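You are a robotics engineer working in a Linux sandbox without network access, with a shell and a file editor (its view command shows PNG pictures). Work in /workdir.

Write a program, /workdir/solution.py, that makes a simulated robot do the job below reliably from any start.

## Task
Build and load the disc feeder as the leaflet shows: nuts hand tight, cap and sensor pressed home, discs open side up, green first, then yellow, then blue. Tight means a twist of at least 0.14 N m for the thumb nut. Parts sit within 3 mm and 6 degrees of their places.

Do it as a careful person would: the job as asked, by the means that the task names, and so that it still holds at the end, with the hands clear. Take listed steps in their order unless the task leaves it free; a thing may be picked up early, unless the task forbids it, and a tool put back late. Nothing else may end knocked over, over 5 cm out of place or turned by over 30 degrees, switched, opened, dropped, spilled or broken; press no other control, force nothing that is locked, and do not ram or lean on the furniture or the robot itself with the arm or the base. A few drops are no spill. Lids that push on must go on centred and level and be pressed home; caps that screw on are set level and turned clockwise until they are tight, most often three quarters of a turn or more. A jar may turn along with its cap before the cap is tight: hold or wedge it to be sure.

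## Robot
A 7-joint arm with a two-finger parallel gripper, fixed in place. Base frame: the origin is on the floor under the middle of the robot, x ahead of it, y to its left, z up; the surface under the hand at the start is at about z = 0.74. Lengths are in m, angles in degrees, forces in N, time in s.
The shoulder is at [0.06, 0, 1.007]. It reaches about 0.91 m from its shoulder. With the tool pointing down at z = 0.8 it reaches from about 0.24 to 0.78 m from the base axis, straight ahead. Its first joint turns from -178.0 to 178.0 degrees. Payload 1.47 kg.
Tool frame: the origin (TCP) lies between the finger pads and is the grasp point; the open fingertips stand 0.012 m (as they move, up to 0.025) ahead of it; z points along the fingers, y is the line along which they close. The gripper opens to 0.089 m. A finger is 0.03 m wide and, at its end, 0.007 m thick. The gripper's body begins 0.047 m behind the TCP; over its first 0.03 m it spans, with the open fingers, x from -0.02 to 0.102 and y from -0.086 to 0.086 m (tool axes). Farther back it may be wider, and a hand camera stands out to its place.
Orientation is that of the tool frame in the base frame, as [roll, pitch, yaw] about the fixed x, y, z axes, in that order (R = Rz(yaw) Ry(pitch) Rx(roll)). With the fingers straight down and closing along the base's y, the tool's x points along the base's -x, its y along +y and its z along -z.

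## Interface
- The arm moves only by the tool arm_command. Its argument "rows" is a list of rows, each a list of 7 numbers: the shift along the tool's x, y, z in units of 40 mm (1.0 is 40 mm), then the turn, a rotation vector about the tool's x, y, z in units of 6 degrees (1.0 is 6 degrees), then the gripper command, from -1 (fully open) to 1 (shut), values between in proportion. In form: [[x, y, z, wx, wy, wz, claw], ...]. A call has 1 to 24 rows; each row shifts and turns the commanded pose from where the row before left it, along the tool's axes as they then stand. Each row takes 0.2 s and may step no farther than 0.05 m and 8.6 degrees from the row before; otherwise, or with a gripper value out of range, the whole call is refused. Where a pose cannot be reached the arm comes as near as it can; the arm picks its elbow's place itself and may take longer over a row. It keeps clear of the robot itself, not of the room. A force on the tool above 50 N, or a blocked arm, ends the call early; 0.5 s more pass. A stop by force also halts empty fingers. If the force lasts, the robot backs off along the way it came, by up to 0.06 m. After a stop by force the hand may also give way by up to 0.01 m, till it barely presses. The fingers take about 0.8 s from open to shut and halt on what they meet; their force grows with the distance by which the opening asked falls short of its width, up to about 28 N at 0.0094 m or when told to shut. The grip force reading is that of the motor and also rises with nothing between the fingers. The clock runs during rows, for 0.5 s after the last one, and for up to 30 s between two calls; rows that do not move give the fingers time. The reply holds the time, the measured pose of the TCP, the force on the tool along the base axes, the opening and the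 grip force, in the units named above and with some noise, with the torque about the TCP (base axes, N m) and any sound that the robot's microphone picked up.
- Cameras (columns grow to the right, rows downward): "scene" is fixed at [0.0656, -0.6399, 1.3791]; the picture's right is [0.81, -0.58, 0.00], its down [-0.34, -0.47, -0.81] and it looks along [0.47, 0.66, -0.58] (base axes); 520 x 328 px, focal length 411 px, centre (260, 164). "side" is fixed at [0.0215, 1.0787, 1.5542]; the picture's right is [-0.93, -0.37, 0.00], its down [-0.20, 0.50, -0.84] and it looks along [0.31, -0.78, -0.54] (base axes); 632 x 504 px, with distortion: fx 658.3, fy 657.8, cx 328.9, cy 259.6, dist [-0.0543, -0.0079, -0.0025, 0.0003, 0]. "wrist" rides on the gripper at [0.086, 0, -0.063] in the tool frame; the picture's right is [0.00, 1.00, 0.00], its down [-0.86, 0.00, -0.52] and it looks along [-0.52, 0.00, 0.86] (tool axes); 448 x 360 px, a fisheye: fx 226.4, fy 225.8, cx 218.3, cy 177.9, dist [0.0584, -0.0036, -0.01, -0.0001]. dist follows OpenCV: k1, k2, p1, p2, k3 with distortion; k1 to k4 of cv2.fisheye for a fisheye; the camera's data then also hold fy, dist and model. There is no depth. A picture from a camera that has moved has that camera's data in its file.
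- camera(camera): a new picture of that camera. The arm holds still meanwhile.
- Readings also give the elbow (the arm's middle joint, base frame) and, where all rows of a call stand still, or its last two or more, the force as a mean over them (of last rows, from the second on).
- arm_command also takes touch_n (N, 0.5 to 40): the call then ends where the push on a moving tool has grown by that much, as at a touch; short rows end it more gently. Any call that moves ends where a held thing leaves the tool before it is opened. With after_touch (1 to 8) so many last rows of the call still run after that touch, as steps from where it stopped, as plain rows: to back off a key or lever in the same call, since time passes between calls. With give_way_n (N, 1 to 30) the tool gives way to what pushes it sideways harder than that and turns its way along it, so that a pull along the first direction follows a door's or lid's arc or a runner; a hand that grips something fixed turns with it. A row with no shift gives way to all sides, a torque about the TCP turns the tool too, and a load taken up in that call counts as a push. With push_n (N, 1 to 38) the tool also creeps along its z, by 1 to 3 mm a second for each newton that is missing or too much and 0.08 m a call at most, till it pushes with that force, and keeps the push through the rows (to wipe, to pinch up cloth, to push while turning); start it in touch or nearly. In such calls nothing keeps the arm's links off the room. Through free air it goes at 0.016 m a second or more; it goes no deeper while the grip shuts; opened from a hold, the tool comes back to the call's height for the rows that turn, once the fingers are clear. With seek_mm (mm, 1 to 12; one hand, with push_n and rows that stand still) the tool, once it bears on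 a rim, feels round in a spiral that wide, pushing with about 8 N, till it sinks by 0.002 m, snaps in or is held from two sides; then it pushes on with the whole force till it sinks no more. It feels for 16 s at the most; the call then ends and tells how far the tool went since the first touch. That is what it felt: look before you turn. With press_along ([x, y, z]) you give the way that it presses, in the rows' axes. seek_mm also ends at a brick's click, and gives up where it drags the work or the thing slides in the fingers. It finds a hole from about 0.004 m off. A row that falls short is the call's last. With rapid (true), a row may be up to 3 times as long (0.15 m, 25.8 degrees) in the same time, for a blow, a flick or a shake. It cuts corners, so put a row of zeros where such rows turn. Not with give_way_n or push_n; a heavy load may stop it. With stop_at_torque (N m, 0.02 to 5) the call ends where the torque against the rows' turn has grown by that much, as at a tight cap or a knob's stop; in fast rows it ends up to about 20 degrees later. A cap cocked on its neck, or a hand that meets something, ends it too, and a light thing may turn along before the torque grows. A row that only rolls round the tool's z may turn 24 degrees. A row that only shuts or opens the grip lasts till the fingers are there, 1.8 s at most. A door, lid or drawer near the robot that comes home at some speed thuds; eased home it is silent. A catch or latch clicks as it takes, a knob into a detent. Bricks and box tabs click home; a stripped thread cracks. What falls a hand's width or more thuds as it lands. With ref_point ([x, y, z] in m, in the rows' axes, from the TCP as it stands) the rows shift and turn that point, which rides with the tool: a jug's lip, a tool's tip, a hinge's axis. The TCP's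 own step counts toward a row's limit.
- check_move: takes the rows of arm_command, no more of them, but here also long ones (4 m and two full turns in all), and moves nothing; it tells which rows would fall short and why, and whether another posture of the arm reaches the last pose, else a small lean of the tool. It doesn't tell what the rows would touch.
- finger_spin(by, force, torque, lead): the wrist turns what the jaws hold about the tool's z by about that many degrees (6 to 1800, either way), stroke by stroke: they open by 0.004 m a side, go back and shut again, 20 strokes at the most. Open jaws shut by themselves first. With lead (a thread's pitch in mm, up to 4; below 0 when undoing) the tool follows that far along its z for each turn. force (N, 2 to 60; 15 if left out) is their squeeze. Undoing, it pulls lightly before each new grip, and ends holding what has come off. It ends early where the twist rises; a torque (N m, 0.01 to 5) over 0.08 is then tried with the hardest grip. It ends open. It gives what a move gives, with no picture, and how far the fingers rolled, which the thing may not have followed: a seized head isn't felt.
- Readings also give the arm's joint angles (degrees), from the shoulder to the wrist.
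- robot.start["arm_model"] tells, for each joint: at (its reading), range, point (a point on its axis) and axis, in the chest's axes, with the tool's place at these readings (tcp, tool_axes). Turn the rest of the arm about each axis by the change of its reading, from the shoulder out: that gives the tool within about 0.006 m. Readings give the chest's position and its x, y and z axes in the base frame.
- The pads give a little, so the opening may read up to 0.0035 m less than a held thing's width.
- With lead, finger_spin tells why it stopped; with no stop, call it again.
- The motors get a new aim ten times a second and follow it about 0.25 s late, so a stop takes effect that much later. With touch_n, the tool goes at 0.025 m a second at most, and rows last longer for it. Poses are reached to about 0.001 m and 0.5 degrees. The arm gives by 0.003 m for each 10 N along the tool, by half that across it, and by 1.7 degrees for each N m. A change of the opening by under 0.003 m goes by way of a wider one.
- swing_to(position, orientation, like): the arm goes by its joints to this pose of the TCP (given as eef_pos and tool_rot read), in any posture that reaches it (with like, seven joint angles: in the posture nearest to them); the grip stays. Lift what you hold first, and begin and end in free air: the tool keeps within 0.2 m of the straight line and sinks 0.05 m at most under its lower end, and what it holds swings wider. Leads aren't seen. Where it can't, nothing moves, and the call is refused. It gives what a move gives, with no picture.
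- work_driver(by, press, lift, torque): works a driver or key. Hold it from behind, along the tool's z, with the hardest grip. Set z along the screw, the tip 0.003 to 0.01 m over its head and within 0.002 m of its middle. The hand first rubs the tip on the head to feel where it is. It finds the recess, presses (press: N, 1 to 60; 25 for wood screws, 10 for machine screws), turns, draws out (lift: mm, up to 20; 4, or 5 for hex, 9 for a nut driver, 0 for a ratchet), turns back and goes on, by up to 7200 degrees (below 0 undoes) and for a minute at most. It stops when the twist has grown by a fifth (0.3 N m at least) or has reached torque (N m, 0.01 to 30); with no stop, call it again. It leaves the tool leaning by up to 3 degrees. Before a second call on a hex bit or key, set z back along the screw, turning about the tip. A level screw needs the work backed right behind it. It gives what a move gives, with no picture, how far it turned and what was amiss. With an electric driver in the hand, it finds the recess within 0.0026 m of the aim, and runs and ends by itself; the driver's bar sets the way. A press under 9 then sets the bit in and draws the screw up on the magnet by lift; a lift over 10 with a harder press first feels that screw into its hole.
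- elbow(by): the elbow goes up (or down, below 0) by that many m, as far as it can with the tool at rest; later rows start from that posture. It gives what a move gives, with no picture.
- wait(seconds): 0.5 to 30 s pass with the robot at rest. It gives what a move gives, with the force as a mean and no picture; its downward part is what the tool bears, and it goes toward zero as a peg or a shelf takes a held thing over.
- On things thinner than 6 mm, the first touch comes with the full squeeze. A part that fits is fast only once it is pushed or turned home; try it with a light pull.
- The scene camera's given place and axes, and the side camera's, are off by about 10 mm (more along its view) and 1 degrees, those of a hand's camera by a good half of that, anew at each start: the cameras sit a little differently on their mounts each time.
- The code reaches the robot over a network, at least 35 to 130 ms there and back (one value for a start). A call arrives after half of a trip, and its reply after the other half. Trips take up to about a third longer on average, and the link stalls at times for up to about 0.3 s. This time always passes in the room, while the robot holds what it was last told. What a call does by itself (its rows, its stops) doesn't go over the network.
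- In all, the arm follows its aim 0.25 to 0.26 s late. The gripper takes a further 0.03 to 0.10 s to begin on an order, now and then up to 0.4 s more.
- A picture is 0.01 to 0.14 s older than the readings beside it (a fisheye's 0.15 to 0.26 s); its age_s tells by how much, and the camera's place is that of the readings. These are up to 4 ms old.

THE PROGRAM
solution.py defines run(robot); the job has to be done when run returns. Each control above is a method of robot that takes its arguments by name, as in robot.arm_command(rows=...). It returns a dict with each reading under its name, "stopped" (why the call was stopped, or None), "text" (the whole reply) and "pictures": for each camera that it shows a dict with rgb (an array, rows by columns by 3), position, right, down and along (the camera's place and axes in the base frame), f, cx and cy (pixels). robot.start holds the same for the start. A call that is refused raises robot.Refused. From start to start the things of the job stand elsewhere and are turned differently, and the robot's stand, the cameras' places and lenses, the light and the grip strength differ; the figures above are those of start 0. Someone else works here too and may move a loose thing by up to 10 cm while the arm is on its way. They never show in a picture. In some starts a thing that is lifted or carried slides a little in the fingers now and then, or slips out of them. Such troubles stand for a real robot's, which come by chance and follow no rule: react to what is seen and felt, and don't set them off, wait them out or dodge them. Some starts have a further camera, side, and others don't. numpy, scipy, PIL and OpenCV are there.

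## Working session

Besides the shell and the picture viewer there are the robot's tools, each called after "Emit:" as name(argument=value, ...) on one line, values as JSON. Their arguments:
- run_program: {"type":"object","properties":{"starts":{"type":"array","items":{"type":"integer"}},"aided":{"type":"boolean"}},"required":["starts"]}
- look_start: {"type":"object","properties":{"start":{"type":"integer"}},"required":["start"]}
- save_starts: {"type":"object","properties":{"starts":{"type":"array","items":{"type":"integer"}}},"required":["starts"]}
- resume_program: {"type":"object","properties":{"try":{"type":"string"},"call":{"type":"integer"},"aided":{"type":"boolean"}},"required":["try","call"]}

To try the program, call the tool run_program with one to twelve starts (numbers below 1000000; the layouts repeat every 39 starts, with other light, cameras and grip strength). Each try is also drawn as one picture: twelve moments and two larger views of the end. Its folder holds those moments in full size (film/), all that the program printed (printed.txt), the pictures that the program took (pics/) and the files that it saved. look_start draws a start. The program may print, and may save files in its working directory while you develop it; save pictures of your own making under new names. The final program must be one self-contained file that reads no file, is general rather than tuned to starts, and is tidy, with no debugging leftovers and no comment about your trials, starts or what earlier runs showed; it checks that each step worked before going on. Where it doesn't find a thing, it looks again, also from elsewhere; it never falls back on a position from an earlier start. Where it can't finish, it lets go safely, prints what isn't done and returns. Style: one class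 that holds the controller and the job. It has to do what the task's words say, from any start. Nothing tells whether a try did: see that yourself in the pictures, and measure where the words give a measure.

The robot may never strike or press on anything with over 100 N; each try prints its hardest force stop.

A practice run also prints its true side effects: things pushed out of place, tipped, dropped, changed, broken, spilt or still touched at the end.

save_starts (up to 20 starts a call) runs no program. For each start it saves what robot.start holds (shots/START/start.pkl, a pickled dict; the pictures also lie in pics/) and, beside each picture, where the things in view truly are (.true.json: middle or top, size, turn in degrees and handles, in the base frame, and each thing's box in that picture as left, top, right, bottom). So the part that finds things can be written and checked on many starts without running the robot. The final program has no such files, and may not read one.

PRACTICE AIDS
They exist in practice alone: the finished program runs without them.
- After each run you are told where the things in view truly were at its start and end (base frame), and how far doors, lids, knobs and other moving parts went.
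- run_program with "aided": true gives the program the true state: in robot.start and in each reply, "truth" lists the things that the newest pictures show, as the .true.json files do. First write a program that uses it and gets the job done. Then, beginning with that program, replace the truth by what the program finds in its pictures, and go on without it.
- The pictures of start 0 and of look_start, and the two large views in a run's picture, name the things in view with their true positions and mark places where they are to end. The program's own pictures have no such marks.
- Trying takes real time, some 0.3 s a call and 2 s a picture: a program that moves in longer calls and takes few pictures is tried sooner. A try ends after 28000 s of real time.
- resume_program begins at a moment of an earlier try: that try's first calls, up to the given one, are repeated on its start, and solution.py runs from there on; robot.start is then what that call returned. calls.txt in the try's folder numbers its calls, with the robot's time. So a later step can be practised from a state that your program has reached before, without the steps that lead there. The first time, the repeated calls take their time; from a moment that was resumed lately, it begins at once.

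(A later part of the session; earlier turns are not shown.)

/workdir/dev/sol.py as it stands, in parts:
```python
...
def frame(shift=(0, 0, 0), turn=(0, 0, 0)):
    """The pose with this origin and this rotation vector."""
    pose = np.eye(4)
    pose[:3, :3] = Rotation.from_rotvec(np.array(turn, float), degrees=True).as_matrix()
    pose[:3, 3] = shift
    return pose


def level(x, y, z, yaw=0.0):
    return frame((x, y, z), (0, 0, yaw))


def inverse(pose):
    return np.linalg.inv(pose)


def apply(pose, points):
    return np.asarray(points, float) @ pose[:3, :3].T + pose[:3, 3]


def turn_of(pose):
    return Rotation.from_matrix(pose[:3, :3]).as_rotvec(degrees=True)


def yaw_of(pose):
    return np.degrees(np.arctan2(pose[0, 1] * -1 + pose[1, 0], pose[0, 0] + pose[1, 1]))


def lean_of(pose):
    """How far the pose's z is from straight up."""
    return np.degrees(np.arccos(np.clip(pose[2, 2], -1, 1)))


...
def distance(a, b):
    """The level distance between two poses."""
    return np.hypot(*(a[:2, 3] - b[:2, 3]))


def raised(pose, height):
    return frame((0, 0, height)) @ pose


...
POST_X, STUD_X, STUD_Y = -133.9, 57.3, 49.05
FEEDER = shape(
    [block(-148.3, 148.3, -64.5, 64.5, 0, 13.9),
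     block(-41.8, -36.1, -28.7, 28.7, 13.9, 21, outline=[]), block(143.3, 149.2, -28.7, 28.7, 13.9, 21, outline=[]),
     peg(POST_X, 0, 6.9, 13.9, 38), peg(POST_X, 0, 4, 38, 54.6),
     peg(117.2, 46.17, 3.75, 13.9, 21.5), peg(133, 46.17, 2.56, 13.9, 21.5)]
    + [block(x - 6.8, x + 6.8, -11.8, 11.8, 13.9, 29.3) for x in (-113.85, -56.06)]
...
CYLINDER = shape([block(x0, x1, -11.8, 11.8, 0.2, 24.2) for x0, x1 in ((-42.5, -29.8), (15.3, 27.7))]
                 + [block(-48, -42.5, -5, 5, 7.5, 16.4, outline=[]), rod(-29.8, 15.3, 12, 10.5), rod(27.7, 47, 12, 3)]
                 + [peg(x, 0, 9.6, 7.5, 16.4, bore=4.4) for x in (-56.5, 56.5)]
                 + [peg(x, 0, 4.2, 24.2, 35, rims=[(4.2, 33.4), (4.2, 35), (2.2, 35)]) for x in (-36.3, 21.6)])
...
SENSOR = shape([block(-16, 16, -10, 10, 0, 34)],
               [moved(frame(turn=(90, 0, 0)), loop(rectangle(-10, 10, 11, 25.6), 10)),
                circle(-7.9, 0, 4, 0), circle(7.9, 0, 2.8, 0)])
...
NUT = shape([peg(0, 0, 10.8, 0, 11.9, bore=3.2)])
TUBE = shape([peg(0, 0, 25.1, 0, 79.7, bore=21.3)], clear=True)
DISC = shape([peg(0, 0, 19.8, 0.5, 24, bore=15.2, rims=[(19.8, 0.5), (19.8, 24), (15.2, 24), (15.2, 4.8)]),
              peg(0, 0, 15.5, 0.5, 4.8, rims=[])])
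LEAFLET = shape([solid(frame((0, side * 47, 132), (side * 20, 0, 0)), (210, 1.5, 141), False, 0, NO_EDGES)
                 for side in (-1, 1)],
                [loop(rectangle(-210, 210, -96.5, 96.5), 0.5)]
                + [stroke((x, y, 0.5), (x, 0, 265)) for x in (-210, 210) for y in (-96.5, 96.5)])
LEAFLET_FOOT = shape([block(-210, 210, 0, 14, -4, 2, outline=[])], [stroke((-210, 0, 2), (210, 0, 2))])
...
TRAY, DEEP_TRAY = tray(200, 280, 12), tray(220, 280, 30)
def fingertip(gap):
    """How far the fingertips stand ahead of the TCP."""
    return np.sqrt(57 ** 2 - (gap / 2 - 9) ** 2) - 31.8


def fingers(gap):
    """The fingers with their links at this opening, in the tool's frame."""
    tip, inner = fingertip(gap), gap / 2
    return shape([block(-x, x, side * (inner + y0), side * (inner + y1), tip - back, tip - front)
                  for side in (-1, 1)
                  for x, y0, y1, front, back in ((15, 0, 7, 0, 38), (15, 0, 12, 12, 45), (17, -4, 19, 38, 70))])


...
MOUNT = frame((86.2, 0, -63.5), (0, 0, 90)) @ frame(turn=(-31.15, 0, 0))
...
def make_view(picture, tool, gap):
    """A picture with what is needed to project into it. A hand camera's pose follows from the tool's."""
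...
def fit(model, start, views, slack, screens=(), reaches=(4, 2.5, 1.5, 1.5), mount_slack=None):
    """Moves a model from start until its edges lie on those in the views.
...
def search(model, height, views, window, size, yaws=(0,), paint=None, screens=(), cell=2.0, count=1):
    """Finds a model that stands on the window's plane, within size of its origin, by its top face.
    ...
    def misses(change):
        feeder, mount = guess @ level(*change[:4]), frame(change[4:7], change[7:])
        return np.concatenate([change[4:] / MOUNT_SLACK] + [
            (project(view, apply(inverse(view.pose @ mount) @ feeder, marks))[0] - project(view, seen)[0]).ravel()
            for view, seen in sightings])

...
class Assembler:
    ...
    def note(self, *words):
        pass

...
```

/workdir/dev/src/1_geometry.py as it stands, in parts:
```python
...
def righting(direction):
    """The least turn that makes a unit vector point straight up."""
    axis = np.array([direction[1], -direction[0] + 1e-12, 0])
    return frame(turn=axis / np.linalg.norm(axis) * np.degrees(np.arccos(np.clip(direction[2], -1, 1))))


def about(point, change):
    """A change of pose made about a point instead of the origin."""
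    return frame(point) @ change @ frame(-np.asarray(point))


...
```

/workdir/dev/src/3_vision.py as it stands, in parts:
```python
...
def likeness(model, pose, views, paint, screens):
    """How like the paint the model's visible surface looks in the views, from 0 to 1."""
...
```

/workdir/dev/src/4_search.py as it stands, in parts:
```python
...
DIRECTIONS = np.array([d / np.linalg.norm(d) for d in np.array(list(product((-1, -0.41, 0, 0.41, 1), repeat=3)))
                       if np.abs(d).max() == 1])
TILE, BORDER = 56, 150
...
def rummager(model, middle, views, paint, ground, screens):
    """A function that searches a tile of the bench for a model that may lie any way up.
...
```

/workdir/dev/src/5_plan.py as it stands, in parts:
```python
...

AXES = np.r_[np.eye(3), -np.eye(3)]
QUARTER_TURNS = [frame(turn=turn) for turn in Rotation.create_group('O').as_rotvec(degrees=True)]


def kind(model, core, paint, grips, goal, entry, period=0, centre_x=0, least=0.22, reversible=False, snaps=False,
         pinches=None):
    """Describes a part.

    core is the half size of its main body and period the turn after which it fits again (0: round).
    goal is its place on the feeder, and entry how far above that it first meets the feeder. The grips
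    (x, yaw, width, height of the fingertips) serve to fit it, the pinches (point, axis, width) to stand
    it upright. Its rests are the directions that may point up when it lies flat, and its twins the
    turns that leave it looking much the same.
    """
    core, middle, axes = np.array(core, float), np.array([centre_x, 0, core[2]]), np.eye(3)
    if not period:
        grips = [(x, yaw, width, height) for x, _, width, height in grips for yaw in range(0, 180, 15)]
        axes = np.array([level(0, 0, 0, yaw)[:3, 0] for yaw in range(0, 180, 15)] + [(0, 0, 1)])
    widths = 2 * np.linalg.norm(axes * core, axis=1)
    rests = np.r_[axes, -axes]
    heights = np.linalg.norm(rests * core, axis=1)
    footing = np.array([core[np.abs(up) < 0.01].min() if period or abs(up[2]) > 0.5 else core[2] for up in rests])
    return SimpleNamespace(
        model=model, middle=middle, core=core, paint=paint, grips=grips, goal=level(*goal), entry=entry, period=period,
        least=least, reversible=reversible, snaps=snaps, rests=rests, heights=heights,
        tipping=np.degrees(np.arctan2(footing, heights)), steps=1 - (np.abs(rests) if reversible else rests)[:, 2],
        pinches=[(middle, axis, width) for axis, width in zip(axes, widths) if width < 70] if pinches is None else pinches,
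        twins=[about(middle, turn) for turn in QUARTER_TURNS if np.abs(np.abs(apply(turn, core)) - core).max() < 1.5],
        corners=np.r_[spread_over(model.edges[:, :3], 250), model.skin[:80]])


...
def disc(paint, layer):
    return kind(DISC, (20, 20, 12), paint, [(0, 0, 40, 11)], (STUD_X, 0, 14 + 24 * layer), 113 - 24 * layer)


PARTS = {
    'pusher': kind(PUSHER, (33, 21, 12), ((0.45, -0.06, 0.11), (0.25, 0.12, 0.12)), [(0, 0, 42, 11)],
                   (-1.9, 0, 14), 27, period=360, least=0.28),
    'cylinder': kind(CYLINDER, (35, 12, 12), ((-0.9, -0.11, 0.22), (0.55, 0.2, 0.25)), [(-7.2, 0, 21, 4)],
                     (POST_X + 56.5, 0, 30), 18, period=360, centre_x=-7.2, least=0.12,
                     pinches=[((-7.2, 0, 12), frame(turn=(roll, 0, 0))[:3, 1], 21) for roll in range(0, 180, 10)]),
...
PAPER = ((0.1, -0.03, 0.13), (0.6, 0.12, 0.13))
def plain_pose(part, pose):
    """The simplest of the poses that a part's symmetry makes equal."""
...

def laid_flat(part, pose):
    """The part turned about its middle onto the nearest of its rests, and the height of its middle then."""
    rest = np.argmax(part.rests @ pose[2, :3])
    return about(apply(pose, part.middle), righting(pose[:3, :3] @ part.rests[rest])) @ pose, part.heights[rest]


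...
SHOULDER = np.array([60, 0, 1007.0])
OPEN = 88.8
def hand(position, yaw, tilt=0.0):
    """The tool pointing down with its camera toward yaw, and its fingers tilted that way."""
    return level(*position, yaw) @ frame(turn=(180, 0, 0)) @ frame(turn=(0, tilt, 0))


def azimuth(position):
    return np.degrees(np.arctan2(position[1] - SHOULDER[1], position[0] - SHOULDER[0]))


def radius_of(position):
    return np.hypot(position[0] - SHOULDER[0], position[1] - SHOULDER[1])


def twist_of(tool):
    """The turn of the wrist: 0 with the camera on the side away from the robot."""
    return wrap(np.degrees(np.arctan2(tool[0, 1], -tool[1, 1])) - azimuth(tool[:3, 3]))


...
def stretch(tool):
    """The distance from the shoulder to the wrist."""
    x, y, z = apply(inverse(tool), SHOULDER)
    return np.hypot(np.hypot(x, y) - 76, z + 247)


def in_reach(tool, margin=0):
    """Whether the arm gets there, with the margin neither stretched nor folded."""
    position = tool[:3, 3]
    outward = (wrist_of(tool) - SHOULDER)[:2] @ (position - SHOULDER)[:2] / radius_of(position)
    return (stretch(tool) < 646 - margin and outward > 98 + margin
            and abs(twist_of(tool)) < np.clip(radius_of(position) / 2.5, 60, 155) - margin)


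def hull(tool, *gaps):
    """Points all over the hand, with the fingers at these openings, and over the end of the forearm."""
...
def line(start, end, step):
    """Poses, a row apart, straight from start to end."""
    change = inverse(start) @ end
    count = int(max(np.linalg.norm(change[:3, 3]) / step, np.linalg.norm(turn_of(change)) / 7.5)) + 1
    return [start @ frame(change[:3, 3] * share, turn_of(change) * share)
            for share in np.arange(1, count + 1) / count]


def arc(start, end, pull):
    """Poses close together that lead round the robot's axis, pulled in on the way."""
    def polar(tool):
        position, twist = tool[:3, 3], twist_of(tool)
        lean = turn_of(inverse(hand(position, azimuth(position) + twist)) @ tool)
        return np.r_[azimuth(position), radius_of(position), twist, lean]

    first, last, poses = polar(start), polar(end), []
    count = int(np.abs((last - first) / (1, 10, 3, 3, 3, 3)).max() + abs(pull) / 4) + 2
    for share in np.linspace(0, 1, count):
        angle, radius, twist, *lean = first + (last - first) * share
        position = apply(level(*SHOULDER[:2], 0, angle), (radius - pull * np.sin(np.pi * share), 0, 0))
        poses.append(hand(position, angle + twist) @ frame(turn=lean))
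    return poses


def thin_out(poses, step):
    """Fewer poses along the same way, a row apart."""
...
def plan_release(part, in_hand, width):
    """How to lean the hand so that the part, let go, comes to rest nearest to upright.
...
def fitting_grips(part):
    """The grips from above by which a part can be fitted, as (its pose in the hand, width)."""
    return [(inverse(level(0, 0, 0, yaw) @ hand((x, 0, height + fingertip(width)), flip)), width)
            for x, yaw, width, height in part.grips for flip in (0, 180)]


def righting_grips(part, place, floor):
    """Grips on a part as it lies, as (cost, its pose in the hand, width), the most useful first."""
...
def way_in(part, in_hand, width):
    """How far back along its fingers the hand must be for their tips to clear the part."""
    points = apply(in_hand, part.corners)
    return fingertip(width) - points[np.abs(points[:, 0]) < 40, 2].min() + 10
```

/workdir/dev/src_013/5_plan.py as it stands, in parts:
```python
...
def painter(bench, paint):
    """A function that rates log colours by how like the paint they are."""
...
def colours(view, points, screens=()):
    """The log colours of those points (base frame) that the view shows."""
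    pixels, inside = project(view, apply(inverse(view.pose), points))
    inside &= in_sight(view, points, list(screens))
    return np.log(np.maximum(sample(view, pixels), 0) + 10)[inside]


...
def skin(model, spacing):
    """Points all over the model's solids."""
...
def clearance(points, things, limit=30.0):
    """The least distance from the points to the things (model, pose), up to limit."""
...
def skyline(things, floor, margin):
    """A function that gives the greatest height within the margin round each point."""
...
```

```bash
cd /workdir && cat > dev/src/6_job.py <<'EOF'

# ------------------------------------------------------------------------------------------------ job

class Assembler:
    """Controls the arm and does the job.

    A LookupError tells of a mishap after which a step is tried again. A RuntimeError ends the job.
    """

    def __init__(self, robot):
        self.robot = robot
        self.reading = robot.start
        self.aim = self.tool  # the commanded pose
        self.opening = OPEN  # the commanded opening
        self.mount = MOUNT  # the hand camera's pose on the tool
        self.feeder = None
        self.bench_colour = None
        self.leaflet = []  # as (model, pose), like the furniture
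        self.furniture = []
        self.places = {}  # the pose of each part
        self.spots = []  # points where a part may be set down
        self.views = []  # close views of the part in work as it now lies
        self.misses = []  # tool poses at which a grip on it has failed
        self.held, self.in_hand, self.width = None, None, None

    # The state of things

    @property
    def tool(self):
        turn = Rotation.from_euler('xyz', self.reading['tool_rot'], degrees=True).as_rotvec(degrees=True)
        return frame(1000 * np.array(self.reading['eef_pos']), turn)

    @property
    def gap(self):
        return 1000 * self.reading['finger_gap']

    @property
    def bench(self):
        return self.feeder[2, 3]

    def things(self, but=None, leaflet=True):
        """What stands on the bench, as (model, pose)."""
        parts = [(PARTS[name].model, pose) for name, pose in self.places.items() if name not in (but, self.held)]
        return self.furniture + parts + (self.leaflet if leaflet else [])

    def ground(self, but):
        """A function that gives the height of what a part would lie on."""
        return skyline(self.things(but, leaflet=False), self.bench)

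    # Moving

    def move(self, poses, **options):
        """Sends the tool through the poses, a row each. Only a move by feel may stop early."""
        claw = float(np.clip(1 - 2 * self.opening / OPEN, -1, 1))
        for first in range(0, len(poses), 24):
            batch = [self.aim] + poses[first:first + 24]
            steps = [inverse(a) @ b for a, b in zip(batch, batch[1:])]
            rows = [np.r_[step[:3, 3] / 40, turn_of(step) / 6, claw].round(6).tolist() for step in steps]
            self.reading = self.robot.arm_command(rows=rows, **options)
            error = inverse(self.tool) @ batch[-1]
            early = self.reading['stopped'] or np.linalg.norm(np.r_[error[:3, 3], 2 * turn_of(error)]) > 10
            self.aim = self.tool if early or 'push_n' in options else batch[-1]
            if early and not options:
                raise LookupError(self.reading['stopped'] or 'the arm fell short')
            if early:
                return

    def set_fingers(self, opening):
        self.opening = min(opening, OPEN)
        self.move([self.aim] * 2)

    def align(self, pose, elbow_up=False):
        """Goes to a pose near by. Going by the joints is more exact than going by rows."""
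        like = [azimuth(pose[:3, 3]), 0, 0, 100, 0, 80, -twist_of(pose)] if elbow_up else self.reading['joint angles']
        angles = Rotation.from_matrix(pose[:3, :3]).as_euler('xyz', degrees=True)
        try:
            self.reading = self.robot.swing_to(position=(pose[:3, 3] / 1000).tolist(), orientation=angles.tolist(),
                                               like=[float(angle) for angle in like])
        except self.robot.Refused:
            self.move(line(self.aim, pose, 10))
        self.aim = self.tool if self.reading['stopped'] else pose
        if self.reading['stopped']:
            raise LookupError(self.reading['stopped'])

    def press(self, rows, **options):
        """Pushes straight down with the tool otherwise at rest."""
        self.move([self.aim] * rows, press_along=(-self.aim[2, :3]).tolist(), **options)

    def travel(self, end, lowest=0):
        """Goes to a pose over and round everything, no higher than need be or than lowest asks."""
        cargo = apply(self.in_hand, PARTS[self.held].corners) if self.held else np.zeros((0, 3))
        gaps = (self.gap,) if self.held else (self.gap, self.opening)
        skylines = [skyline(self.things(leaflet=over), self.bench + lowest, 16) for over in (False, True)]
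        routes = []
        for pull in (0, 50, -50, 100, -100, 170, 250):
            way = arc(self.aim, end, pull)
            clouds = [np.vstack([hull(pose, *gaps), apply(pose, cargo)]) for pose in way]
            along = np.cumsum([0] + [distance(a, b) + 2 for a, b in zip(way, way[1:])])
            own = np.array([pose[2, 3] for pose in way])
            for top_near in skylines:
                heights = own + [(top_near(cloud) - cloud[:, 2]).max() + 10 for cloud in clouds]
                floor = np.r_[own[0], own[1:-1] * (not self.held), own[-1]]
                heights = (np.maximum(heights, floor) - 1.5 * np.abs(along[:, None] - along)).max(1)
                poses = [raised(pose, lift) for pose, lift in zip(way, heights - own)]
                cost = (np.diff(along) @ (1 + (heights[1:] - self.bench) / 40) + np.abs(np.diff(heights)).sum()
                        + 1000 * sum(not in_reach(pose, -5) for pose in poses))
                routes.append((cost, poses, clouds, heights - own))
        needed = min(clearance(clouds[k], self.leaflet, 16) for k in (0, -1)) - 2
        for _, poses, clouds, lifts in sorted(routes, key=lambda route: route[0]):
            if all(clearance(cloud + (0, 0, lift), self.leaflet, 16) > needed for cloud, lift in zip(clouds, lifts)):
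                step = 28 if self.held else 42
                return self.move(line(self.aim, poses[0], step) + thin_out(poses, step) + line(poses[-1], end, 15))
        raise RuntimeError('there is no clear way for the hand')

    # Looking

    def look(self):
        self.reading = self.robot.wait(seconds=0.5)
        view = make_view(self.robot.camera(camera='wrist')['pictures']['wrist'], self.tool, self.gap)
        view.pose = view.tool @ self.mount
        return view

    def hover(self, tool, lowest):
        """Opens the empty hand and takes it as near to a pose as reach and room allow, elbow up."""
        outward = level(0, 0, 0, azimuth(tool[:3, 3]))[:3, 0]
        for shift, lift in sorted(product(range(-450, 300, 15), range(0, 240, 20)), key=lambda way: np.hypot(*way)):
            pose = frame(outward * shift + (0, 0, lift)) @ tool
            if in_reach(pose, 5) and clearance(hull(pose, OPEN), self.things(), 13) > 12:
                self.opening = OPEN
                self.travel(pose, lowest)
                if np.abs(self.reading['joint angles'][2]) > 12:
                    self.align(pose, elbow_up=True)
                return
        raise RuntimeError('there is no room for the hand')

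    def look_at(self, point, twist, tilt, away):
        """A view with the point in its middle and so far away."""
        self.hover(hand(point, azimuth(point) + twist, tilt) @ frame(-apply(MOUNT, (0, 0, away))), 150)
        return self.look()

    def look_from(self, eye, tilt):
        self.hover(hand(eye, azimuth(eye), tilt) @ frame(-MOUNT[:3, 3]), 150)
        return self.look()

    def survey(self):
        """Views of the whole work place."""
        return [self.look_from(apply(self.feeder, (x, y, 390)), tilt)
                for side, y, tilt in ((1, 30, 8), (-1, 120, 36)) for x in side * np.arange(-360, 361, 180)]

    def find_feeder(self):
        """Finds the feeder and calibrates the hand camera on it. Returns a survey."""
        views = [make_view(picture, self.tool if name == 'wrist' else None, self.gap)
                 for name, picture in self.robot.start['pictures'].items()]
        self.move(line(self.aim, raised(self.aim, max(1090 - self.aim[2, 3], 0)), 30))
        self.align(hand(self.aim[:3, 3], azimuth(self.aim[:3, 3])), elbow_up=True)
        for tilt in (20, 40, None):
            self.feeder = max((search(FEEDER, 17, [view], level(350, 0, 740), (450, 650), np.arange(0, 360, 3),
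                                      cell=3.5)[0] for view in views), key=lambda sighting: sighting[0])[1]
            views = self.survey()
            if self.calibrate(views):
                close = [self.look_at(apply(self.feeder, (x, -20, 20)), twist, lean, 235) for x, twist, lean in ()]
                return views
            if tilt:
                views = [self.look_from(apply(level(*SHOULDER, angle), (450, 0, 160)), tilt) for angle in range(-90, 91, 30)]
        raise RuntimeError('the feeder was not found')

    def calibrate(self, views):
        feeder = calibrate(views, self.feeder)
        if feeder is not None:
            self.feeder, self.mount = feeder, inverse(views[0].tool) @ views[0].pose
        return feeder is not None

    def find_furniture(self, views):
        feet = search(LEAFLET_FOOT, 2, views, self.feeder @ level(0, 230, 0), (280, 180), np.arange(-36, 37, 2),
                      painter(self.bench_colour, PAPER), cell=3, count=5)
        found = max((fit(LEAFLET, foot @ level(0, 96.5, 0), views, (20, 10, 0.1, 0.1, 0.1, 2), reaches=(8, 5, 3, 2))
                     for _, foot in feet), key=lambda result: result.support)
        self.note('leaflet', found.support, (inverse(self.feeder) @ found.pose)[:3, 3])
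        self.leaflet = [(LEAFLET, found.pose)] if found.support > 0.3 else []
        self.furniture = [(FEEDER, self.feeder)]
        for model, count in ((DEEP_TRAY, 1), (TRAY, 3)):
            for score, pose in search(model, model.high[2], views, self.feeder, (620, 240), np.arange(-90, 90, 2.5),
                                      screens=self.leaflet, cell=4, count=count):
                if score > 0.77 and all(distance(pose, other) > 150 for _, other in self.furniture):
                    self.furniture.append((model, fit(model, pose, views, (5, 5, 0.1, 0.1, 0.1, 2), reaches=(4, 3)).pose))

    def explore(self):
        """Finds the feeder, the furniture and the parts."""
        views = self.find_feeder()
        ring = [(x, y, 0) for x in range(-200, 201, 8) for y in range(-130, 131, 8) if abs(x) > 170 or abs(y) > 95]
        self.bench_colour = np.median(np.vstack([colours(view, apply(self.feeder, ring)) for view in views]), axis=0)
        self.find_furniture(views)
        close = [self.look_at(apply(self.feeder, (x, -20, 20)), twist, tilt, 235)
                 for x, twist, tilt in ((0, -90, 0), (-40, 0, 20), (50, 0, -5), (0, 90, 0))]
        if not self.calibrate(views + close):
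            raise RuntimeError('the feeder could not be measured')
        self.find_furniture(views)
        for name in sorted(PARTS, key=lambda name: PARTS[name].model in (NUT, TUBE)):
            self.spot_upright(name, views)
        self.spots = [apply(pose, (x, y, 4)) for model, pose in self.furniture if model is TRAY
                      for x in range(-60, 61, 30) for y in range(-100, 101, 25)]
        self.spots += [pose[:3, 3] for pose in self.places.values()]

    def spot_upright(self, name, views):
        """Searches a survey for a part that stands upright. Notes its place and tells whether it did."""
        part, others, ground, found = PARTS[name], self.things(but=name), self.ground(name), []
        for score, pose in search(part.model, 2 * part.core[2], views, self.feeder @ level(0, 30, 2), (540, 340),
                                  np.arange(0, part.period or 1, 4), painter(self.bench_colour, part.paint),
                                  self.leaflet, count=4):
            pose = raised(pose, ground(pose[:3, 3]) - pose[2, 3])
            if score > 0.28 and pose[2, 3] < self.bench + 15 and clearance(apply(pose, [(0, 0, 9)]), others, 4) > 3:
                best = max((fit(part.model, pose @ level(0, 0, 0, turn), views, (3, 3, 0.5, 0.1, 0.1, 3), others,
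                                reaches=(3, 2, 1.5)) for turn in ((-2, 0, 2) if part.period else (0,))),
                           key=lambda result: result.support)
                found.append((score * best.support, best.pose))
        self.note('spot', name, np.array([rating for rating, _ in found]))
        rating, pose = max(found, key=lambda result: result[0], default=(0, None))
        if rating > part.least:
            self.places[name] = pose
        return rating > part.least

    def spot_fallen(self, name, views, centres):
        """Searches tiles for a part that lies any way up. Notes its place and tells whether it did."""
        part, others, paint = PARTS[name], self.things(but=name), painter(self.bench_colour, PARTS[name].paint)

        def credit(found):
            sunk = clearance(apply(found.pose, part.model.skin[:200]), others, 0) < -4
            return 0 if sunk else np.sqrt(likeness(part.model, found.pose, views, paint, others))

        rummage = rummager(part.model, part.middle, views, paint, self.ground(name), others)
        tiles = sorted(((rummage(centre, part.flats, 2) + [(0, None)], centre) for centre in centres),
                       key=lambda tile: -tile[0][0][0])
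        sightings = [sighting for found, _ in tiles[:8] for sighting in found[:-1]]
        sightings += [sighting for _, centre in tiles[:4] for sighting in rummage(centre, part.attitudes, 4)]
        results = [fit(part.model, pose, views, (4, 4, 4, 8, 8, 8), others, (5, 3, 2, 1.5), frame(apply(pose, part.middle)))
                   for _, pose in sightings]
        results = [self.settle(name, found.pose, views)
                   for found in sorted(results, key=lambda found: -found.merit * credit(found))[:3]]
        best = max(results, key=lambda found: found.merit * credit(found), default=None)
        self.note('fallen', name, [(round(f.support, 2), round(f.merit), round(credit(f), 2), apply(f.pose, part.middle).round(), round(lean_of(f.pose))) for f in results])
        if best is None or best.support < 0.35 or credit(best) < 0.25:
            return False
        self.places[name] = best.pose
        return True

    def find(self, name):
        """Searches for a part that isn't where it was: first near there, then all over the bench."""
        last = self.places.pop(name, None)
        if last is not None:
            middle = np.r_[last[:2, 3], self.bench + 20]
            self.views = [self.look_at(middle, twist, tilt, 270) for twist, tilt in ((-95, 5), (0, 0), (0, 55), (95, 5))]
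            tiles = [middle[:2] + TILE * np.array(step) for step in product(range(-2, 3), repeat=2)]
            if self.spot_fallen(name, self.views, tiles):
                return
        self.views, views = [], self.survey()
        tiles = [apply(self.feeder, (0, 0, 0))[:2] + TILE * np.array(step) for step in product(range(-12, 13), repeat=2)]
        tiles = [centre for centre in tiles if 150 < radius_of(centre) < 950 and abs(apply(inverse(self.feeder), (*centre, 0))[1]) < 420]
        if not (self.spot_upright(name, views) or self.spot_fallen(name, views, tiles)):
            raise RuntimeError(f'the {name} was not found')

    def settle(self, name, guess, views):
        """The best fit of a part near a guess, flat on the ground if that fits and the right way round."""
        part, others, ground = PARTS[name], self.things(but=name), self.ground(name)

        def lay(start):
            flat, free = (fit(part.model, pose, views, slack, others, (5, 3, 2, 1.5), frame(apply(pose, part.middle)))
                          for pose, slack in ((laid_flat(part, start, ground), (4, 4, 0.3, 0.1, 0.1, 5)),
                                              (start, (4, 4, 3, 4, 4, 5))))
            return free if free.support > flat.support + 0.07 else flat

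        best = max((lay(frame((x, y, 0)) @ guess) for x, y in ((0, 0), (5, 5), (5, -5), (-5, 5), (-5, -5))),
                   key=lambda found: found.merit)
        best = lay(plain_pose(part, best.pose))
        rival = max((lay(best.pose @ twin) for twin in part.twins), key=lambda found: found.merit, default=best)
        self.note('settle', name, best.support, best.merit, 'rival', rival.support, rival.merit, 'lean', lean_of(best.pose), lean_of(rival.pose), (best.pose - guess)[:3, 3])
        best = rival if rival.merit > best.merit + 0.04 * abs(best.merit) else best
        best.pose = plain_pose(part, best.pose)
        return best

    def inspect(self, name):
        """Looks at a loose part from where the hand is, and corrects its place."""
        model = PARTS[name].model
        self.views.append(self.look())
        pose = self.settle(name, self.places[name], self.views).pose
        newest = fit(model, pose, self.views[-1:], np.full(6, 0.01), self.things(but=name), reaches=(1.5,))
        self.note('newest', newest.support)
        if newest.support < 0.33:
            raise LookupError(f'the {name} is not where it was')
        self.places[name] = pose

    def is_home(self, name):
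        """Looks whether a part sits in its place on the feeder."""
        part, goal = PARTS[name], self.feeder @ PARTS[name].goal
        others = self.things(but=name)
        for twist in (None, -70, 70):
            if part.model is DISC:
                view = self.look_from(apply(self.places['tube'], (0, 0, 185)), 10)
            else:
                view = self.look() if twist is None else self.look_at(apply(goal, part.middle), twist, 0, 200)
            found = fit(part.model, goal, [view], (0.5, 0.5, 3, 1, 1, 1), others)
            error = np.r_[(inverse(goal) @ found.pose)[:3, 3], lean_of(found.pose)]
            colour = likeness(part.model, found.pose, [view], painter(self.bench_colour, part.paint), others)
            self.note('home', name, found.support, colour, error)
            if found.support > 0.35 and colour > 0.05 and (np.abs(error) < (2, 2, 5 if part.model is DISC else 2.3, 4)).all():
                self.places[name] = goal
                return True
        return False

    # Planning

    def rate(self, name, pose, in_hand, width, spares):
        """How well the hand fits round a part at a pose, and by how much it best opens there.

        Returns None where it doesn't fit or can't get.
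        """
        part, others, tool = PARTS[name], self.things(but=name), pose @ inverse(in_hand)
        back = tool @ frame((0, 0, -way_in(part, in_hand, width)))
        if not (in_reach(tool) and in_reach(back) and in_reach(raised(tool, 70))):
            return None
        options = []
        for spare in spares:
            gap = min(width + spare, OPEN)
            points, opened = hull(tool, width, gap), hull(tool, gap)
            if points[:, 2].min() > self.bench + 1 and clearance(np.r_[points, hull(back, gap)], others, 2) > 1:
                room = min(clearance(opened, [(part.model, pose)], 9), clearance(points + (0, 0, 7), others, 9))
                options += [(room + spare / 50, spare)] if room > 1.5 else []
        if not options:
            return None
        room, spare = max(options)
        doubt = sum(np.linalg.norm(tool[:3, 3] - miss[:3, 3]) < 9 and tool[:3, 1:3].ravel() @ miss[:3, 1:3].ravel() > 1.93
                    for miss in self.misses)
        return room - abs(twist_of(tool)) / 30 - max(stretch(tool) - 620, 0) / 10 - 8 * doubt, spare

    def plan_grip(self, name):
        """Chooses a grip on a loose part: its pose in the hand, the width and the spare opening."""
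        part, place, spares = PARTS[name], self.places[name], (7, 12, 20)
        rated = [(self.rate(name, place, in_hand, width, spares), in_hand, width)
                 for in_hand, width in (fitting_grips(part) if lean_of(place) < 20 else [])]
        for (_, spare), in_hand, width in sorted((grip for grip in rated if grip[0]), key=lambda grip: -grip[0][0]):
            if self.plan_goal(name, in_hand, width) is not None:
                return in_hand, width, spare
        best, choice = -np.inf, None
        for cost, in_hand, width in righting_grips(part, place, self.bench):
            if 18 - cost < best:
                break
            rating = self.rate(name, place, in_hand, width, spares)
            if rating and 2 * rating[0] - cost > best:
                best, choice = 2 * rating[0] - cost, (in_hand, width, rating[1])
        if choice is None:
            raise RuntimeError(f'the hand has no room to grip the {name}')
        return choice

    def plan_goal(self, name, in_hand, width):
        """The pose in which to let a part go on the feeder with this grip, or None if there is none."""
        part, options = PARTS[name], []
        for turn in range(0, 360, part.period or 15):
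            goal = self.feeder @ raised(part.goal, part.fall) @ level(0, 0, 0, turn)
            tool = goal @ inverse(in_hand)
            if abs(tool[2, 1]) < 0.35 and -0.5 < tool[2, 0] < 0.7 and tool[2, 2] < 0:
                rating = self.rate(name, goal, in_hand, width, (9,))
                options += [(rating[0], goal)] if rating else []
        return max(options, key=lambda option: option[0], default=(0, None))[1]

    def plan_parking(self, name):
        """The tool's pose for setting the held part down where it can be gripped again."""
        part, others = PARTS[name], self.things()
        release, height_at = plan_release(part, self.in_hand, self.width)[1], skyline(others, self.bench)
        size = np.linalg.norm(apply(release @ self.in_hand, part.corners)[:, :2], axis=1).max()
        radii = np.arange(0, size + 50, 3)
        rings = np.array([apply(level(0, 0, 0, angle), radii[:, None] * (1, 0, 0)) for angle in range(0, 360, 6)])
        options = []
        for spot in self.spots:
            uneven = (np.abs(height_at(spot + rings) - spot[2]) > 2.5).any(0)
            free = np.r_[radii[uneven], radii[-1]][0] - size
            for twist in (0, -35, 35, -70, 70) if 270 < radius_of(spot) < 660 and free > 4 else ():
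                tool = level(*spot, azimuth(spot) + twist) @ release
                if in_reach(tool, 8) and in_reach(raised(tool, 70), 8):
                    merit = (free / 2 + 8 * (spot[2] > self.bench + 2) - distance(tool, self.aim) / 30 - abs(twist) / 15
                             - abs(radius_of(spot) - 470) / 25)
                    options.append((merit, tool))
        for _, tool in sorted(options, key=lambda option: -option[0]):
            if clearance(hull(raised(tool, 7), self.width, min(self.width + 14, OPEN)), others, 8) > 7:
                return tool
        raise RuntimeError(f'there is no room to set the {name} down')

    # Handling

    def pick(self, name):
        """Grips a loose part, measures it in the fingers and lifts it."""
        part = PARTS[name]
        in_hand, width, spare = self.plan_grip(name)
        tool = self.places[name] @ inverse(in_hand)
        if part.model is SENSOR and lean_of(self.places[name]) < 20 and tool[2, 2] < -0.99:
            tool = min((self.places[name] @ inverse(grip) for grip, across in fitting_grips(part) if across > 25),
                       key=lambda facing: abs(twist_of(facing)))
        self.hover(tool @ frame((0, 0, -way_in(part, in_hand, width) - 45)), 95)
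        self.inspect(name)

        in_hand, width, spare = self.plan_grip(name)
        self.note('grip', in_hand[:3, 3], turn_of(in_hand), width, spare, 'twist', twist_of(self.places[name] @ inverse(in_hand)), 'lean', 180 - lean_of(self.places[name] @ inverse(in_hand)))
        before, back = self.places[name], frame((0, 0, -way_in(part, in_hand, width)))
        self.opening = min(width + spare, OPEN)
        self.travel(before @ inverse(in_hand) @ back)
        self.inspect(name)
        place = self.places[name]
        if not part.period:
            place = place @ level(0, 0, 0, yaw_of(inverse(place) @ before))
        if np.abs(apply(place, part.corners) - apply(before, part.corners)).max() > 6:
            raise LookupError(f'the {name} lies otherwise than it seemed')

        tool = place @ inverse(in_hand)
        self.misses.append(tool)
        self.align(tool @ back)
        self.move(line(self.aim, tool, 8), touch_n=6)
        if np.linalg.norm((self.tool - tool)[:3, 3]) > 3.5:
            self.move(line(self.aim, tool @ back, 10))
            raise LookupError(f'the fingers met something on the way to the {name}')
        self.set_fingers(width - 12)
        if abs(self.gap - width) > 3.5:
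            self.set_fingers(width + spare)
            self.move(line(self.aim, tool @ back, 10))
            raise LookupError(f'the fingers missed the {name}')
        self.held, self.width, self.views = name, self.gap, []
        self.in_hand = frame((inverse(self.tool) @ place)[:3, 3] * (1, 0, 1) + in_hand[:3, 3] * (0, 1, 0), turn_of(in_hand))
        view = self.look()
        found = fit(part.model, view.tool @ self.in_hand, [view], (1.5, 0.5, 0.05, 0.1, 0.1, 0.3), self.things(),
                    (3, 1.5, 1.5), self.pads())
        self.note('gripped', found.support, (inverse(view.tool) @ found.pose - self.in_hand)[:3, 3], (self.tool - tool)[:3, 3])
        self.in_hand = inverse(view.tool) @ found.pose
        self.move(line(self.aim, raised(self.aim, 12), 4), touch_n=14)
        if self.reading['stopped']:
            self.release(name, spare)
            raise LookupError(f'the {name} did not come up')
        self.misses.pop()

    def pads(self):
        """An upright frame where the fingers touch the held part, with y the way they close."""
        points, tip = apply(self.in_hand, PARTS[self.held].corners), fingertip(self.width)
        touching = points[(np.abs(points[:, 0]) < 16) & (points[:, 2] < tip) & (np.abs(points[:, 1]) > self.width / 2 - 2)]
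        centre = touching.mean(0) if len(touching) else (0, 0, tip - 7)
        return level(*apply(self.tool, centre), azimuth(self.tool[:3, 3]) + twist_of(self.tool))

    def check_hold(self):
        """Measures how the held part now lies in the fingers. Returns how far it has slid, or None if unseen."""
        view, part, others, pads = self.look(), PARTS[self.held], self.things(), self.pads()
        if abs(self.gap - self.width) > 4:
            raise LookupError(f'the {self.held} has left the fingers')
        rolls = (0, -12, 12) if part.model is CYLINDER else (0,)

        def best_of(turns, slack):
            starts = [pads @ frame((0, 0, -down), turn) @ inverse(pads) @ view.tool @ self.in_hand
                      for down in (0, 3, 6, 9) for turn in turns]
            return max((fit(part.model, start, [view], slack, others, (5, 3, 1.5, 1.5), pads) for start in starts),
                       key=lambda found: found.support)

        steady = best_of([(0, 0, 0)], (0.05, 0.1, 3, 0.05, 0.05, 0.05))
        turned = best_of([(roll, pitch, 0) for roll in rolls for pitch in (0, -7, 7, -14, 14)],
                         (0.2, 0.2, 3, max(rolls) + 0.2, 5, max(rolls) / 4 + 0.2))
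        found = turned if turned.support > steady.support + 0.06 else steady
        for f in (steady, turned): self.note('hold', f.support, (inverse(view.tool) @ f.pose - self.in_hand)[:3, 3], turn_of(inverse(view.tool) @ f.pose @ inverse(self.in_hand)), '<' if f is found else '')
        if found.support < 0.3:
            return None
        before, self.in_hand = self.in_hand, inverse(view.tool) @ found.pose
        return np.abs(apply(self.in_hand, part.corners) - apply(before, part.corners)).max()

    def release(self, name, spare):
        """Opens the fingers and draws them back."""
        self.places[name], back = self.tool @ self.in_hand, way_in(PARTS[name], self.in_hand, self.width)
        self.held = None
        self.set_fingers(self.width + spare)
        self.move(line(self.aim, self.aim @ frame((0, 0, -back)), 10))

    def park(self, name):
        """Sets the held part down, as near to upright as the hand can turn it."""
        tool = self.plan_parking(name)
        self.travel(raised(tool, 18))
        if (self.check_hold() or 0) > 1:
            tool = self.plan_parking(name)
            self.travel(raised(tool, 18))
        self.note('park', tool[:3, 3], 'lean', 180 - lean_of(tool), 'part lean', lean_of(tool @ self.in_hand))
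        self.move(line(self.aim, raised(tool, -1), 4), touch_n=3)
        self.release(name, 14)
        self.places[name] = plain_pose(PARTS[name], laid_flat(PARTS[name], self.places[name], self.ground(name)))

    def bring(self, name):
        """Carries the held part to just over its seat. Returns its goal, or None if the grip won't do."""
        entry = PARTS[name].entry
        for height in (15, 3, 3, 3, 3):
            goal = self.plan_goal(name, self.in_hand, self.width)
            if goal is None:
                return None
            tool = raised(goal, entry + height) @ inverse(self.in_hand)
            if height > 3 or np.linalg.norm(turn_of(inverse(self.aim) @ tool)) > 20:
                self.travel(raised(tool, 15 - height))
            if height == 3:
                self.align(tool)
            slid = self.check_hold()
            if slid is None:
                return None
            if height == 3 and slid < 1:
                return goal
        return None

    def seat(self, name, goal):
        """Feeds the held part onto its seat by feel. Returns whether it got there."""
        part = PARTS[name]

        def height():
            return (self.tool @ self.in_hand - goal)[2, 3] - (5 if part.model is NUT else 0)

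        if part.model is DISC:
            self.move(line(self.aim, goal @ inverse(self.in_hand), 4), touch_n=4)
        else:
            self.press(6 + part.entry // 2, push_n=6)
        snapped = 'snap' in self.reading['text']
        self.note('seat', (self.tool @ self.in_hand - goal)[:3, 3], snapped)
        if abs(self.gap - self.width) < 4 and (height() > 1.5 or part.snaps and not snapped):
            self.press(6, push_n=25 if part.snaps else 8, seek_mm=3)
            snapped = 'snap' in self.reading['text']
            self.note('seek', (self.tool @ self.in_hand - goal)[:3, 3], snapped)
        if abs(self.gap - self.width) > 4:
            raise LookupError(f'the {name} has left the fingers')
        return snapped if part.snaps else height() < 1.5

    def tighten(self, name):
        """Screws down a nut that sits on its stud. Returns whether it came tight."""
        stud = apply(self.feeder @ PARTS[name].goal, (0, 0, 3 + fingertip(22)))
        self.set_fingers(32)
        for height in (5, 3, 1, 0, 0, 0):
            self.align(hand(stud + (0, 0, height), azimuth(stud)))
            self.reading = self.robot.finger_spin(by=1440, force=25, torque=0.2, lead=1.0)
            self.aim, self.opening = self.tool, self.gap
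            self.note('spun', self.tool[:3, 3] - stud, self.reading['text'].split('\n')[-1][:200])
            if self.reading['stopped']:
                break
        tight = 'twist' in (self.reading['stopped'] or '')
        self.move(line(self.aim, raised(self.aim, 25), 10))
        return tight

    def put(self, name):
        """Fits the held part and lets it go. Returns False if it has to be gripped anew."""
        for _ in range(2):
            goal = self.bring(name)
            if goal is None:
                break
            if self.seat(name, goal):
                self.release(name, 9)
                return True
            self.move(line(self.aim, raised(goal, PARTS[name].entry + 15) @ inverse(self.in_hand), 8))
        return False

    def recover(self, name):
        """Takes stock after a mishap."""
        self.reading = self.robot.wait(seconds=0.5)
        self.aim = self.tool
        if self.held and abs(self.gap - self.width) > 4:
            self.places[name], self.held = self.tool @ self.in_hand, None
        self.align(raised(self.aim, 30))
        self.align(self.aim, elbow_up=True)

    def install(self, name):
        """Gets a part into its place, wherever it lies and whatever befalls it on the way."""
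        part, lost = PARTS[name], name not in self.places
        fast = not (part.snaps or part.model is NUT)
        self.views, self.misses, trouble = [], [], False
        for _ in range(16):
            try:
                if trouble:
                    self.recover(name)
                    lost, trouble = not self.held, False
                if lost:
                    over_seat = name in self.places and distance(self.places[name], self.feeder @ part.goal) < 25
                    if fast and over_seat and self.is_home(name):
                        return
                    self.find(name)
                    lost = False
                if not self.held:
                    self.pick(name)
                if not self.put(name):
                    self.park(name)
                    continue
                fast = part.model is not NUT or self.tighten(name)
                self.opening = OPEN
                self.move(line(self.aim, raised(self.aim, 25), 12))
                if fast and self.is_home(name):
                    return
                lost = True
            except LookupError as mishap:
                print(f'{name}: {mishap}')
                self.note('MISHAP', name, mishap)
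                trouble = True
        raise RuntimeError(f'the {name} could not be fitted')

    def withdraw(self):
        """Sets down what is still held, and takes the hand clear."""
        try:
            if self.held:
                self.park(self.held)
        except (LookupError, RuntimeError):
            if abs(self.gap - self.width) < 4:
                self.move(line(self.aim, raised(self.aim, self.bench - self.aim[2, 3]), 8), touch_n=3)
            self.set_fingers(self.width + 14)
        self.move(line(self.aim, raised(self.aim, 70), 20), touch_n=15)

    def work(self):
        left = list(PARTS)
        try:
            self.explore()
            while left:
                self.install(left[0])
                left.pop(0)
        except (LookupError, RuntimeError) as trouble:
            print(f'Stopped: {trouble}. Not fitted: {", ".join(left)}.')
        else:
            print('The feeder is built and loaded.')
        self.withdraw()


def run(robot):
    Assembler(robot).work()
EOF
python3 - <<'EOF'
import re
p='/workdir/dev/src/5_plan.py';s=open(p).read()
s=s.replace("AXES = np.r_[np.eye(3), -np.eye(3)]\n","")
s=s.replace("""def kind(model, core, paint, grips, goal, entry, period=0, centre_x=0, least=0.22, reversible=False, snaps=False,
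         pinches=None):""","""def kind(model, core, paint, grips, goal, entry, fall=0, period=0, centre_x=0, least=0.22, reversible=False,
         snaps=False, pinches=None):""")
s=s.replace("""    goal is its place on the feeder, and entry how far above that it first meets the feeder. The grips
    (x, yaw, width, height of the fingertips) serve to fit it, the pinches (point, axis, width) to stand
    it upright. Its rests are the directions that may point up when it lies flat, and its twins the
    turns that leave it looking much the same.
""","""    goal is its place on the feeder, fall how far above that it is let go, and entry how far above that
    again it first meets the feeder. The grips (x, yaw, width, height of the fingertips) serve to fit it,
    the pinches (point, axis, width) to stand it upright. Its rests are the directions that may point up
    when it lies flat, and its twins the turns that leave it looking much the same.
""")
s=s.replace("""    if not period:
        grips = [(x, yaw, width, height) for x, _, width, height in grips for yaw in range(0, 180, 15)]
        axes = np.array([level(0, 0, 0, yaw)[:3, 0] for yaw in range(0, 180, 15)] + [(0, 0, 1)])
""","""    flats, attitudes, turns = np.r_[axes, -axes], DIRECTIONS, QUARTER_TURNS
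    if not period:
        grips = [(x, yaw, width, height) for x, _, width, height in grips for yaw in range(0, 180, 15)]
        axes = np.array([level(0, 0, 0, yaw)[:3, 0] for yaw in range(0, 180, 15)] + [(0, 0, 1)])
        attitudes = np.array([frame(turn=(0, lean, 0))[:3, 2] for lean in range(0, 91 if reversible else 181, 15)])
        flats = attitudes[::6]
        turns = [] if reversible else [frame(turn=turn) for turn in ((180, 0, 0), (90, 0, 0), (-90, 0, 0), (0, 90, 0), (0, -90, 0))]
""")
s=s.replace("goal=level(*goal), entry=entry, period=period,","goal=level(*goal), entry=entry, fall=fall,\n        period=period, flats=flats, attitudes=attitudes,")
s=s.replace("""twins=[about(middle, turn) for turn in QUARTER_TURNS if np.abs(np.abs(apply(turn, core)) - core).max() < 1.5],""","""twins=[about(middle, turn) for turn in turns if np.abs(np.abs(apply(turn, core)) - core).max() < 1.5],""")
s=s.replace("QUARTER_TURNS = [frame(turn=turn) for turn in Rotation.create_group('O').as_rotvec(degrees=True)]","QUARTER_TURNS = [frame(turn=turn) for turn in Rotation.create_group('O').as_rotvec(degrees=True) if turn.any()]")
s=s.replace("(STUD_X, 0, 14 + 24 * layer), 113 - 24 * layer)","(STUD_X, 0, 14 + 24 * layer), 9, 104 - 24 * layer)")
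s=s.replace('''def laid_flat(part, pose):
    """The part turned about its middle onto the nearest of its rests, and the height of its middle then."""
    rest = np.argmax(part.rests @ pose[2, :3])
    return about(apply(pose, part.middle), righting(pose[:3, :3] @ part.rests[rest])) @ pose, part.heights[rest]
''','''def laid_flat(part, pose, ground):
    """The part turned about its middle onto the nearest of its rests, and set on the ground."""
    rest, middle = np.argmax(part.rests @ pose[2, :3]), apply(pose, part.middle)
    pose = about(middle, righting(pose[:3, :3] @ part.rests[rest])) @ pose
    return raised(pose, ground(middle) + part.heights[rest] - middle[2])
''')
s=s.replace("""        return np.r_[azimuth(position), radius_of(position), twist, lean]""","""        return np.r_[azimuth(position), radius_of(position), position[2], twist, lean]""")
s=s.replace("(1, 10, 3, 3, 3, 3)","(1, 10, 20, 3, 3, 3, 3)").replace("angle, radius, twist, *lean =","angle, radius, z, twist, *lean =").replace("(radius - pull * np.sin(np.pi * share), 0, 0))","(radius - pull * np.sin(np.pi * share), 0, z))")
open(p,'w').write(s)
p='/workdir/dev/src/6_job.py';s=open(p).read()
s=s.replace("""                close = [self.look_at(apply(self.feeder, (x, -20, 20)), twist, lean, 235) for x, twist, lean in ()]
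""","")
open(p,'w').write(s)
EOF
cat > dev/debug.py <<'EOF'

# ---- dev tail
import pickle as _pk, time as _time, traceback as _tb, sys as _sys
np.set_printoptions(precision=2, suppress=True, linewidth=260)
_V = []; _LOG = open('log.txt', 'w')
_DROPS = DROPSET
def _log(*w):
    print(*[('%.2f' % x if isinstance(x, (float, np.floating)) else x) for x in w], file=_LOG, flush=True)
def _note(self, *w): _log('  #', *[str(x).replace('np.float64', '').replace('np.float32', '').replace('array', '') if isinstance(x, list) else x for x in w])
Assembler.note = _note
def _wrap_robot(robot):
    class R:
        Refused = robot.Refused; start = robot.start; n = 0; truth = None
        def __getattr__(s, k):
            f = getattr(robot, k)
            def g(**a):
                R.n += 1; who = _sys._getframe(1); chain = []
                while who and len(chain) < 3:
                    if who.f_code.co_name not in ('move', '<listcomp>', '_travel2', '_install2'): chain.append(who.f_code.co_name)
                    who = who.f_back
                try: r = f(**a)
                except robot.Refused as e: _log(R.n, k, 'REFUSED', e); raise
                if k == 'camera': R.truth = r.get('truth')
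                if k not in ('camera', 'wait', 'check_move'):
                    _log(R.n, '<'.join(chain), len(a.get('rows', [])) or '', {x: y for x, y in a.items() if x not in ('rows', 'position', 'orientation', 'like', 'press_along')} or '',
                         np.round(np.array(r['eef_pos']) * 1e3, 1), 'F', np.array(r['contact_force']), 'gap %.1f' % (r['finger_gap'] * 1e3), 'J', np.round(r['joint angles']).astype(int), ('STOP ' + r['stopped']) if r['stopped'] else '',
                         'SHORT' if 'out of reach' in r['text'] else '', *[l for l in r['text'].split('\n') if 'sound' in l.lower() or 'heard' in l.lower()])
                return r
            return g
    return R()
_look = Assembler.look
def _look2(self):
    v = _look(self); v.number = len(_V); who = _sys._getframe(1); chain = []
    while who and len(chain) < 3:
        if who.f_code.co_name != '<listcomp>': chain.append(who.f_code.co_name)
        who = who.f_back
    _V.append(dict(view=v, who=chain[0], chain=chain, held=self.held, in_hand=self.in_hand, width=self.width, places=dict(self.places), feeder=self.feeder, bench=self.bench_colour, name=getattr(self, '_name', None),
                   furniture=[([k for k, m in globals().items() if m is a and k.isupper()][0], p) for a, p in self.furniture + self.leaflet], truth=self.robot.truth))
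    _log('  view', v.number, '<'.join(chain)); return v
Assembler.look = _look2
_install = Assembler.install
def _install2(self, name):
    self._name = name; _log('== install', name, 'cpu %.0f' % _time.process_time())
    if not _DROPS: return _install(self, name)
    try: _install(self, name)
    except RuntimeError as e:
        _log('FATAL', name, e); print('FATAL', name, e)
        if self.held: self.withdraw(); self.held = None
        if name in ('bridge', 'tube', 'pusher'): raise
Assembler.install = _install2
_travel = Assembler.travel
_RNG = None
def _travel2(self, end, lowest=0):
    global _RNG
    if _RNG is None: _RNG = np.random.default_rng(int(abs(self.robot.start['eef_pos'][0]) * 1e4 + abs(self.robot.start['contact_force'][0]) * 1e3) + SEED)
    if self.held not in _DROPS: return _travel(self, end, lowest)
    _DROPS.remove(self.held); move = self.move
    def cut(poses, **o):
        del self.move
        n = int(_RNG.uniform(0.15, 1.0) * len(poses)) + 1
        move(poses[:n]); o = self.opening; _log('  # FORCED DROP', self.held, 'height', (self.tool @ self.in_hand)[2, 3] - self.bench, (inverse(self.feeder) @ self.tool)[:3, 3])
        self.opening = min(self.width + 8, OPEN); move(poses[n:n + 2] or [self.aim]); move([self.aim] * 2); self.set_fingers(o)
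        raise LookupError('forced drop')
    self.move = cut
    return _travel(self, end, lowest)
Assembler.travel = _travel2
_run = run
def run(robot):
    t = _time.process_time()
    try: _run(_wrap_robot(robot))
    except Exception: _log(_tb.format_exc()); print(_tb.format_exc()[-600:])
    finally:
        for r in _V: r['view'] = SimpleNamespace(**dict(vars(r['view']), image=np.clip(r['view'].image + .5, 0, 255).astype(np.uint8)))
        _pk.dump(_V, open('views.pkl', 'wb')); _log('cpu', _time.process_time() - t)
EOF
cat > dev/build.sh <<'EOF'
#!/bin/sh
# build.sh            -> dev/sol.py only
# build.sh dev [drops seed] -> solution.py with logging (drops: python set of part names)
# build.sh final      -> solution.py clean
cd /workdir; cat dev/src/[0-9]_*.py > dev/sol.py
if [ "$1" = dev ]; then sed "s/DROPSET/${2:-set()}/;s/SEED/${3:-0}/" dev/debug.py | cat dev/sol.py - > solution.py; fi
if [ "$1" = final ]; then grep -v 'self\.note(' dev/sol.py > solution.py; fi
printf '\n\nAssembler.note = lambda self, *w: None\n' >> dev/sol.py
EOF
dev/build.sh; cd dev; time python3 -c "import sol"; cat t_det.py
```

```text
from t_fur import *
K={'bridge':(BRIDGE,16,180,((-0.35,-0.42,0.5),(0.6,0.22,0.22))),
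'green':(DISC,24,0,((-0.3,-0.6,-0.22),(0.6,0.33,0.27))),
'yellow':(DISC,24,0,((0.08,0.09,-0.55),(0.6,0.14,0.33))),
'blue':(DISC,24,0,((-0.26,-0.35,0.58),(0.6,0.25,0.25))),
'sensor':(SENSOR,34,180,((-0.3,0.52,-0.37),(0.7,0.25,0.38))),
'pusher':(PUSHER,24,360,((0.45,-0.06,0.11),(0.25,0.12,0.12))),
'cylinder':(CYLINDER,24,360,((-0.75,-0.11,0.2),(0.45,0.18,0.22))),
'cap':(CAP,14,0,((0.1,0.02,-0.8),(0.6,0.14,0.38))),
'nut':(NUT,12,0,((-0.1,0.04,-0.29),(0.8,0.12,0.16))),
'tube':(TUBE,80,0,None)}
import os
if os.environ.get('CYL'): K={'c%d'%h+str(i):(CYLINDER,h,360,pt) for h in(16,20) for i,pt in enumerate([((-0.75,-0.11,0.2),(0.45,0.18,0.22)),((-0.9,-0.11,0.22),(0.55,0.2,0.25))])}
for st,d,V,W in calibrated():
    if len(sys.argv)>1 and str(st) not in sys.argv[1:]: continue
    wood=woodof(V,W);t=time.time();S=V[:10];tr=truths(d)
    c=search(LEAFLET_FOOT,2,S,W@level(0,230,0),(250,170),np.arange(-30,31,2),painter(wood,(0.1,-0.03,0.13),(0.6,0.12,0.13)),cell=3,count=5)
    L=max([fit(LEAFLET,T@level(0,96.5,0),S,(20,10,.1,.1,.1,2),reaches=(8,5,3,2)) for s,T in c],key=lambda q:q[1])[0];scr=[(LEAFLET,L)]
    print(st,end=' ')
    for n,(m,h,sym,pt) in K.items():
        c=search(m,h,S,W@level(0,30,2),(520,330),np.arange(0,sym,6) if sym else [0],painter(wood,*pt) if pt else None,scr,count=4)
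        row=[]
        for s,T in c[:3 if n=='nut' else 2]:
            T,q=fit(m,T,S,(3,3,2,.1,.1,3),scr+[(FEEDER,W)],reaches=(3,2,1.5))
            hit=[(distance(T,P),wrap(yaw_of(T)-yaw_of(P))) for k,P in tr if KIND[k][0] is m and distance(T,P)<5]
            row.append('%.2f/%.2f%s'%(s,q,('*' if not sym or abs((hit[0][1]+sym/2)%sym-sym/2)<4 else '?%d'%hit[0][1]) if hit else ''))
        print(n[:3],' '.join(row),end=' | ')
    print('%.0fs'%(time.time()-t),flush=True)
real	0m1.337s
user	0m0.955s
sys	0m0.196s
```

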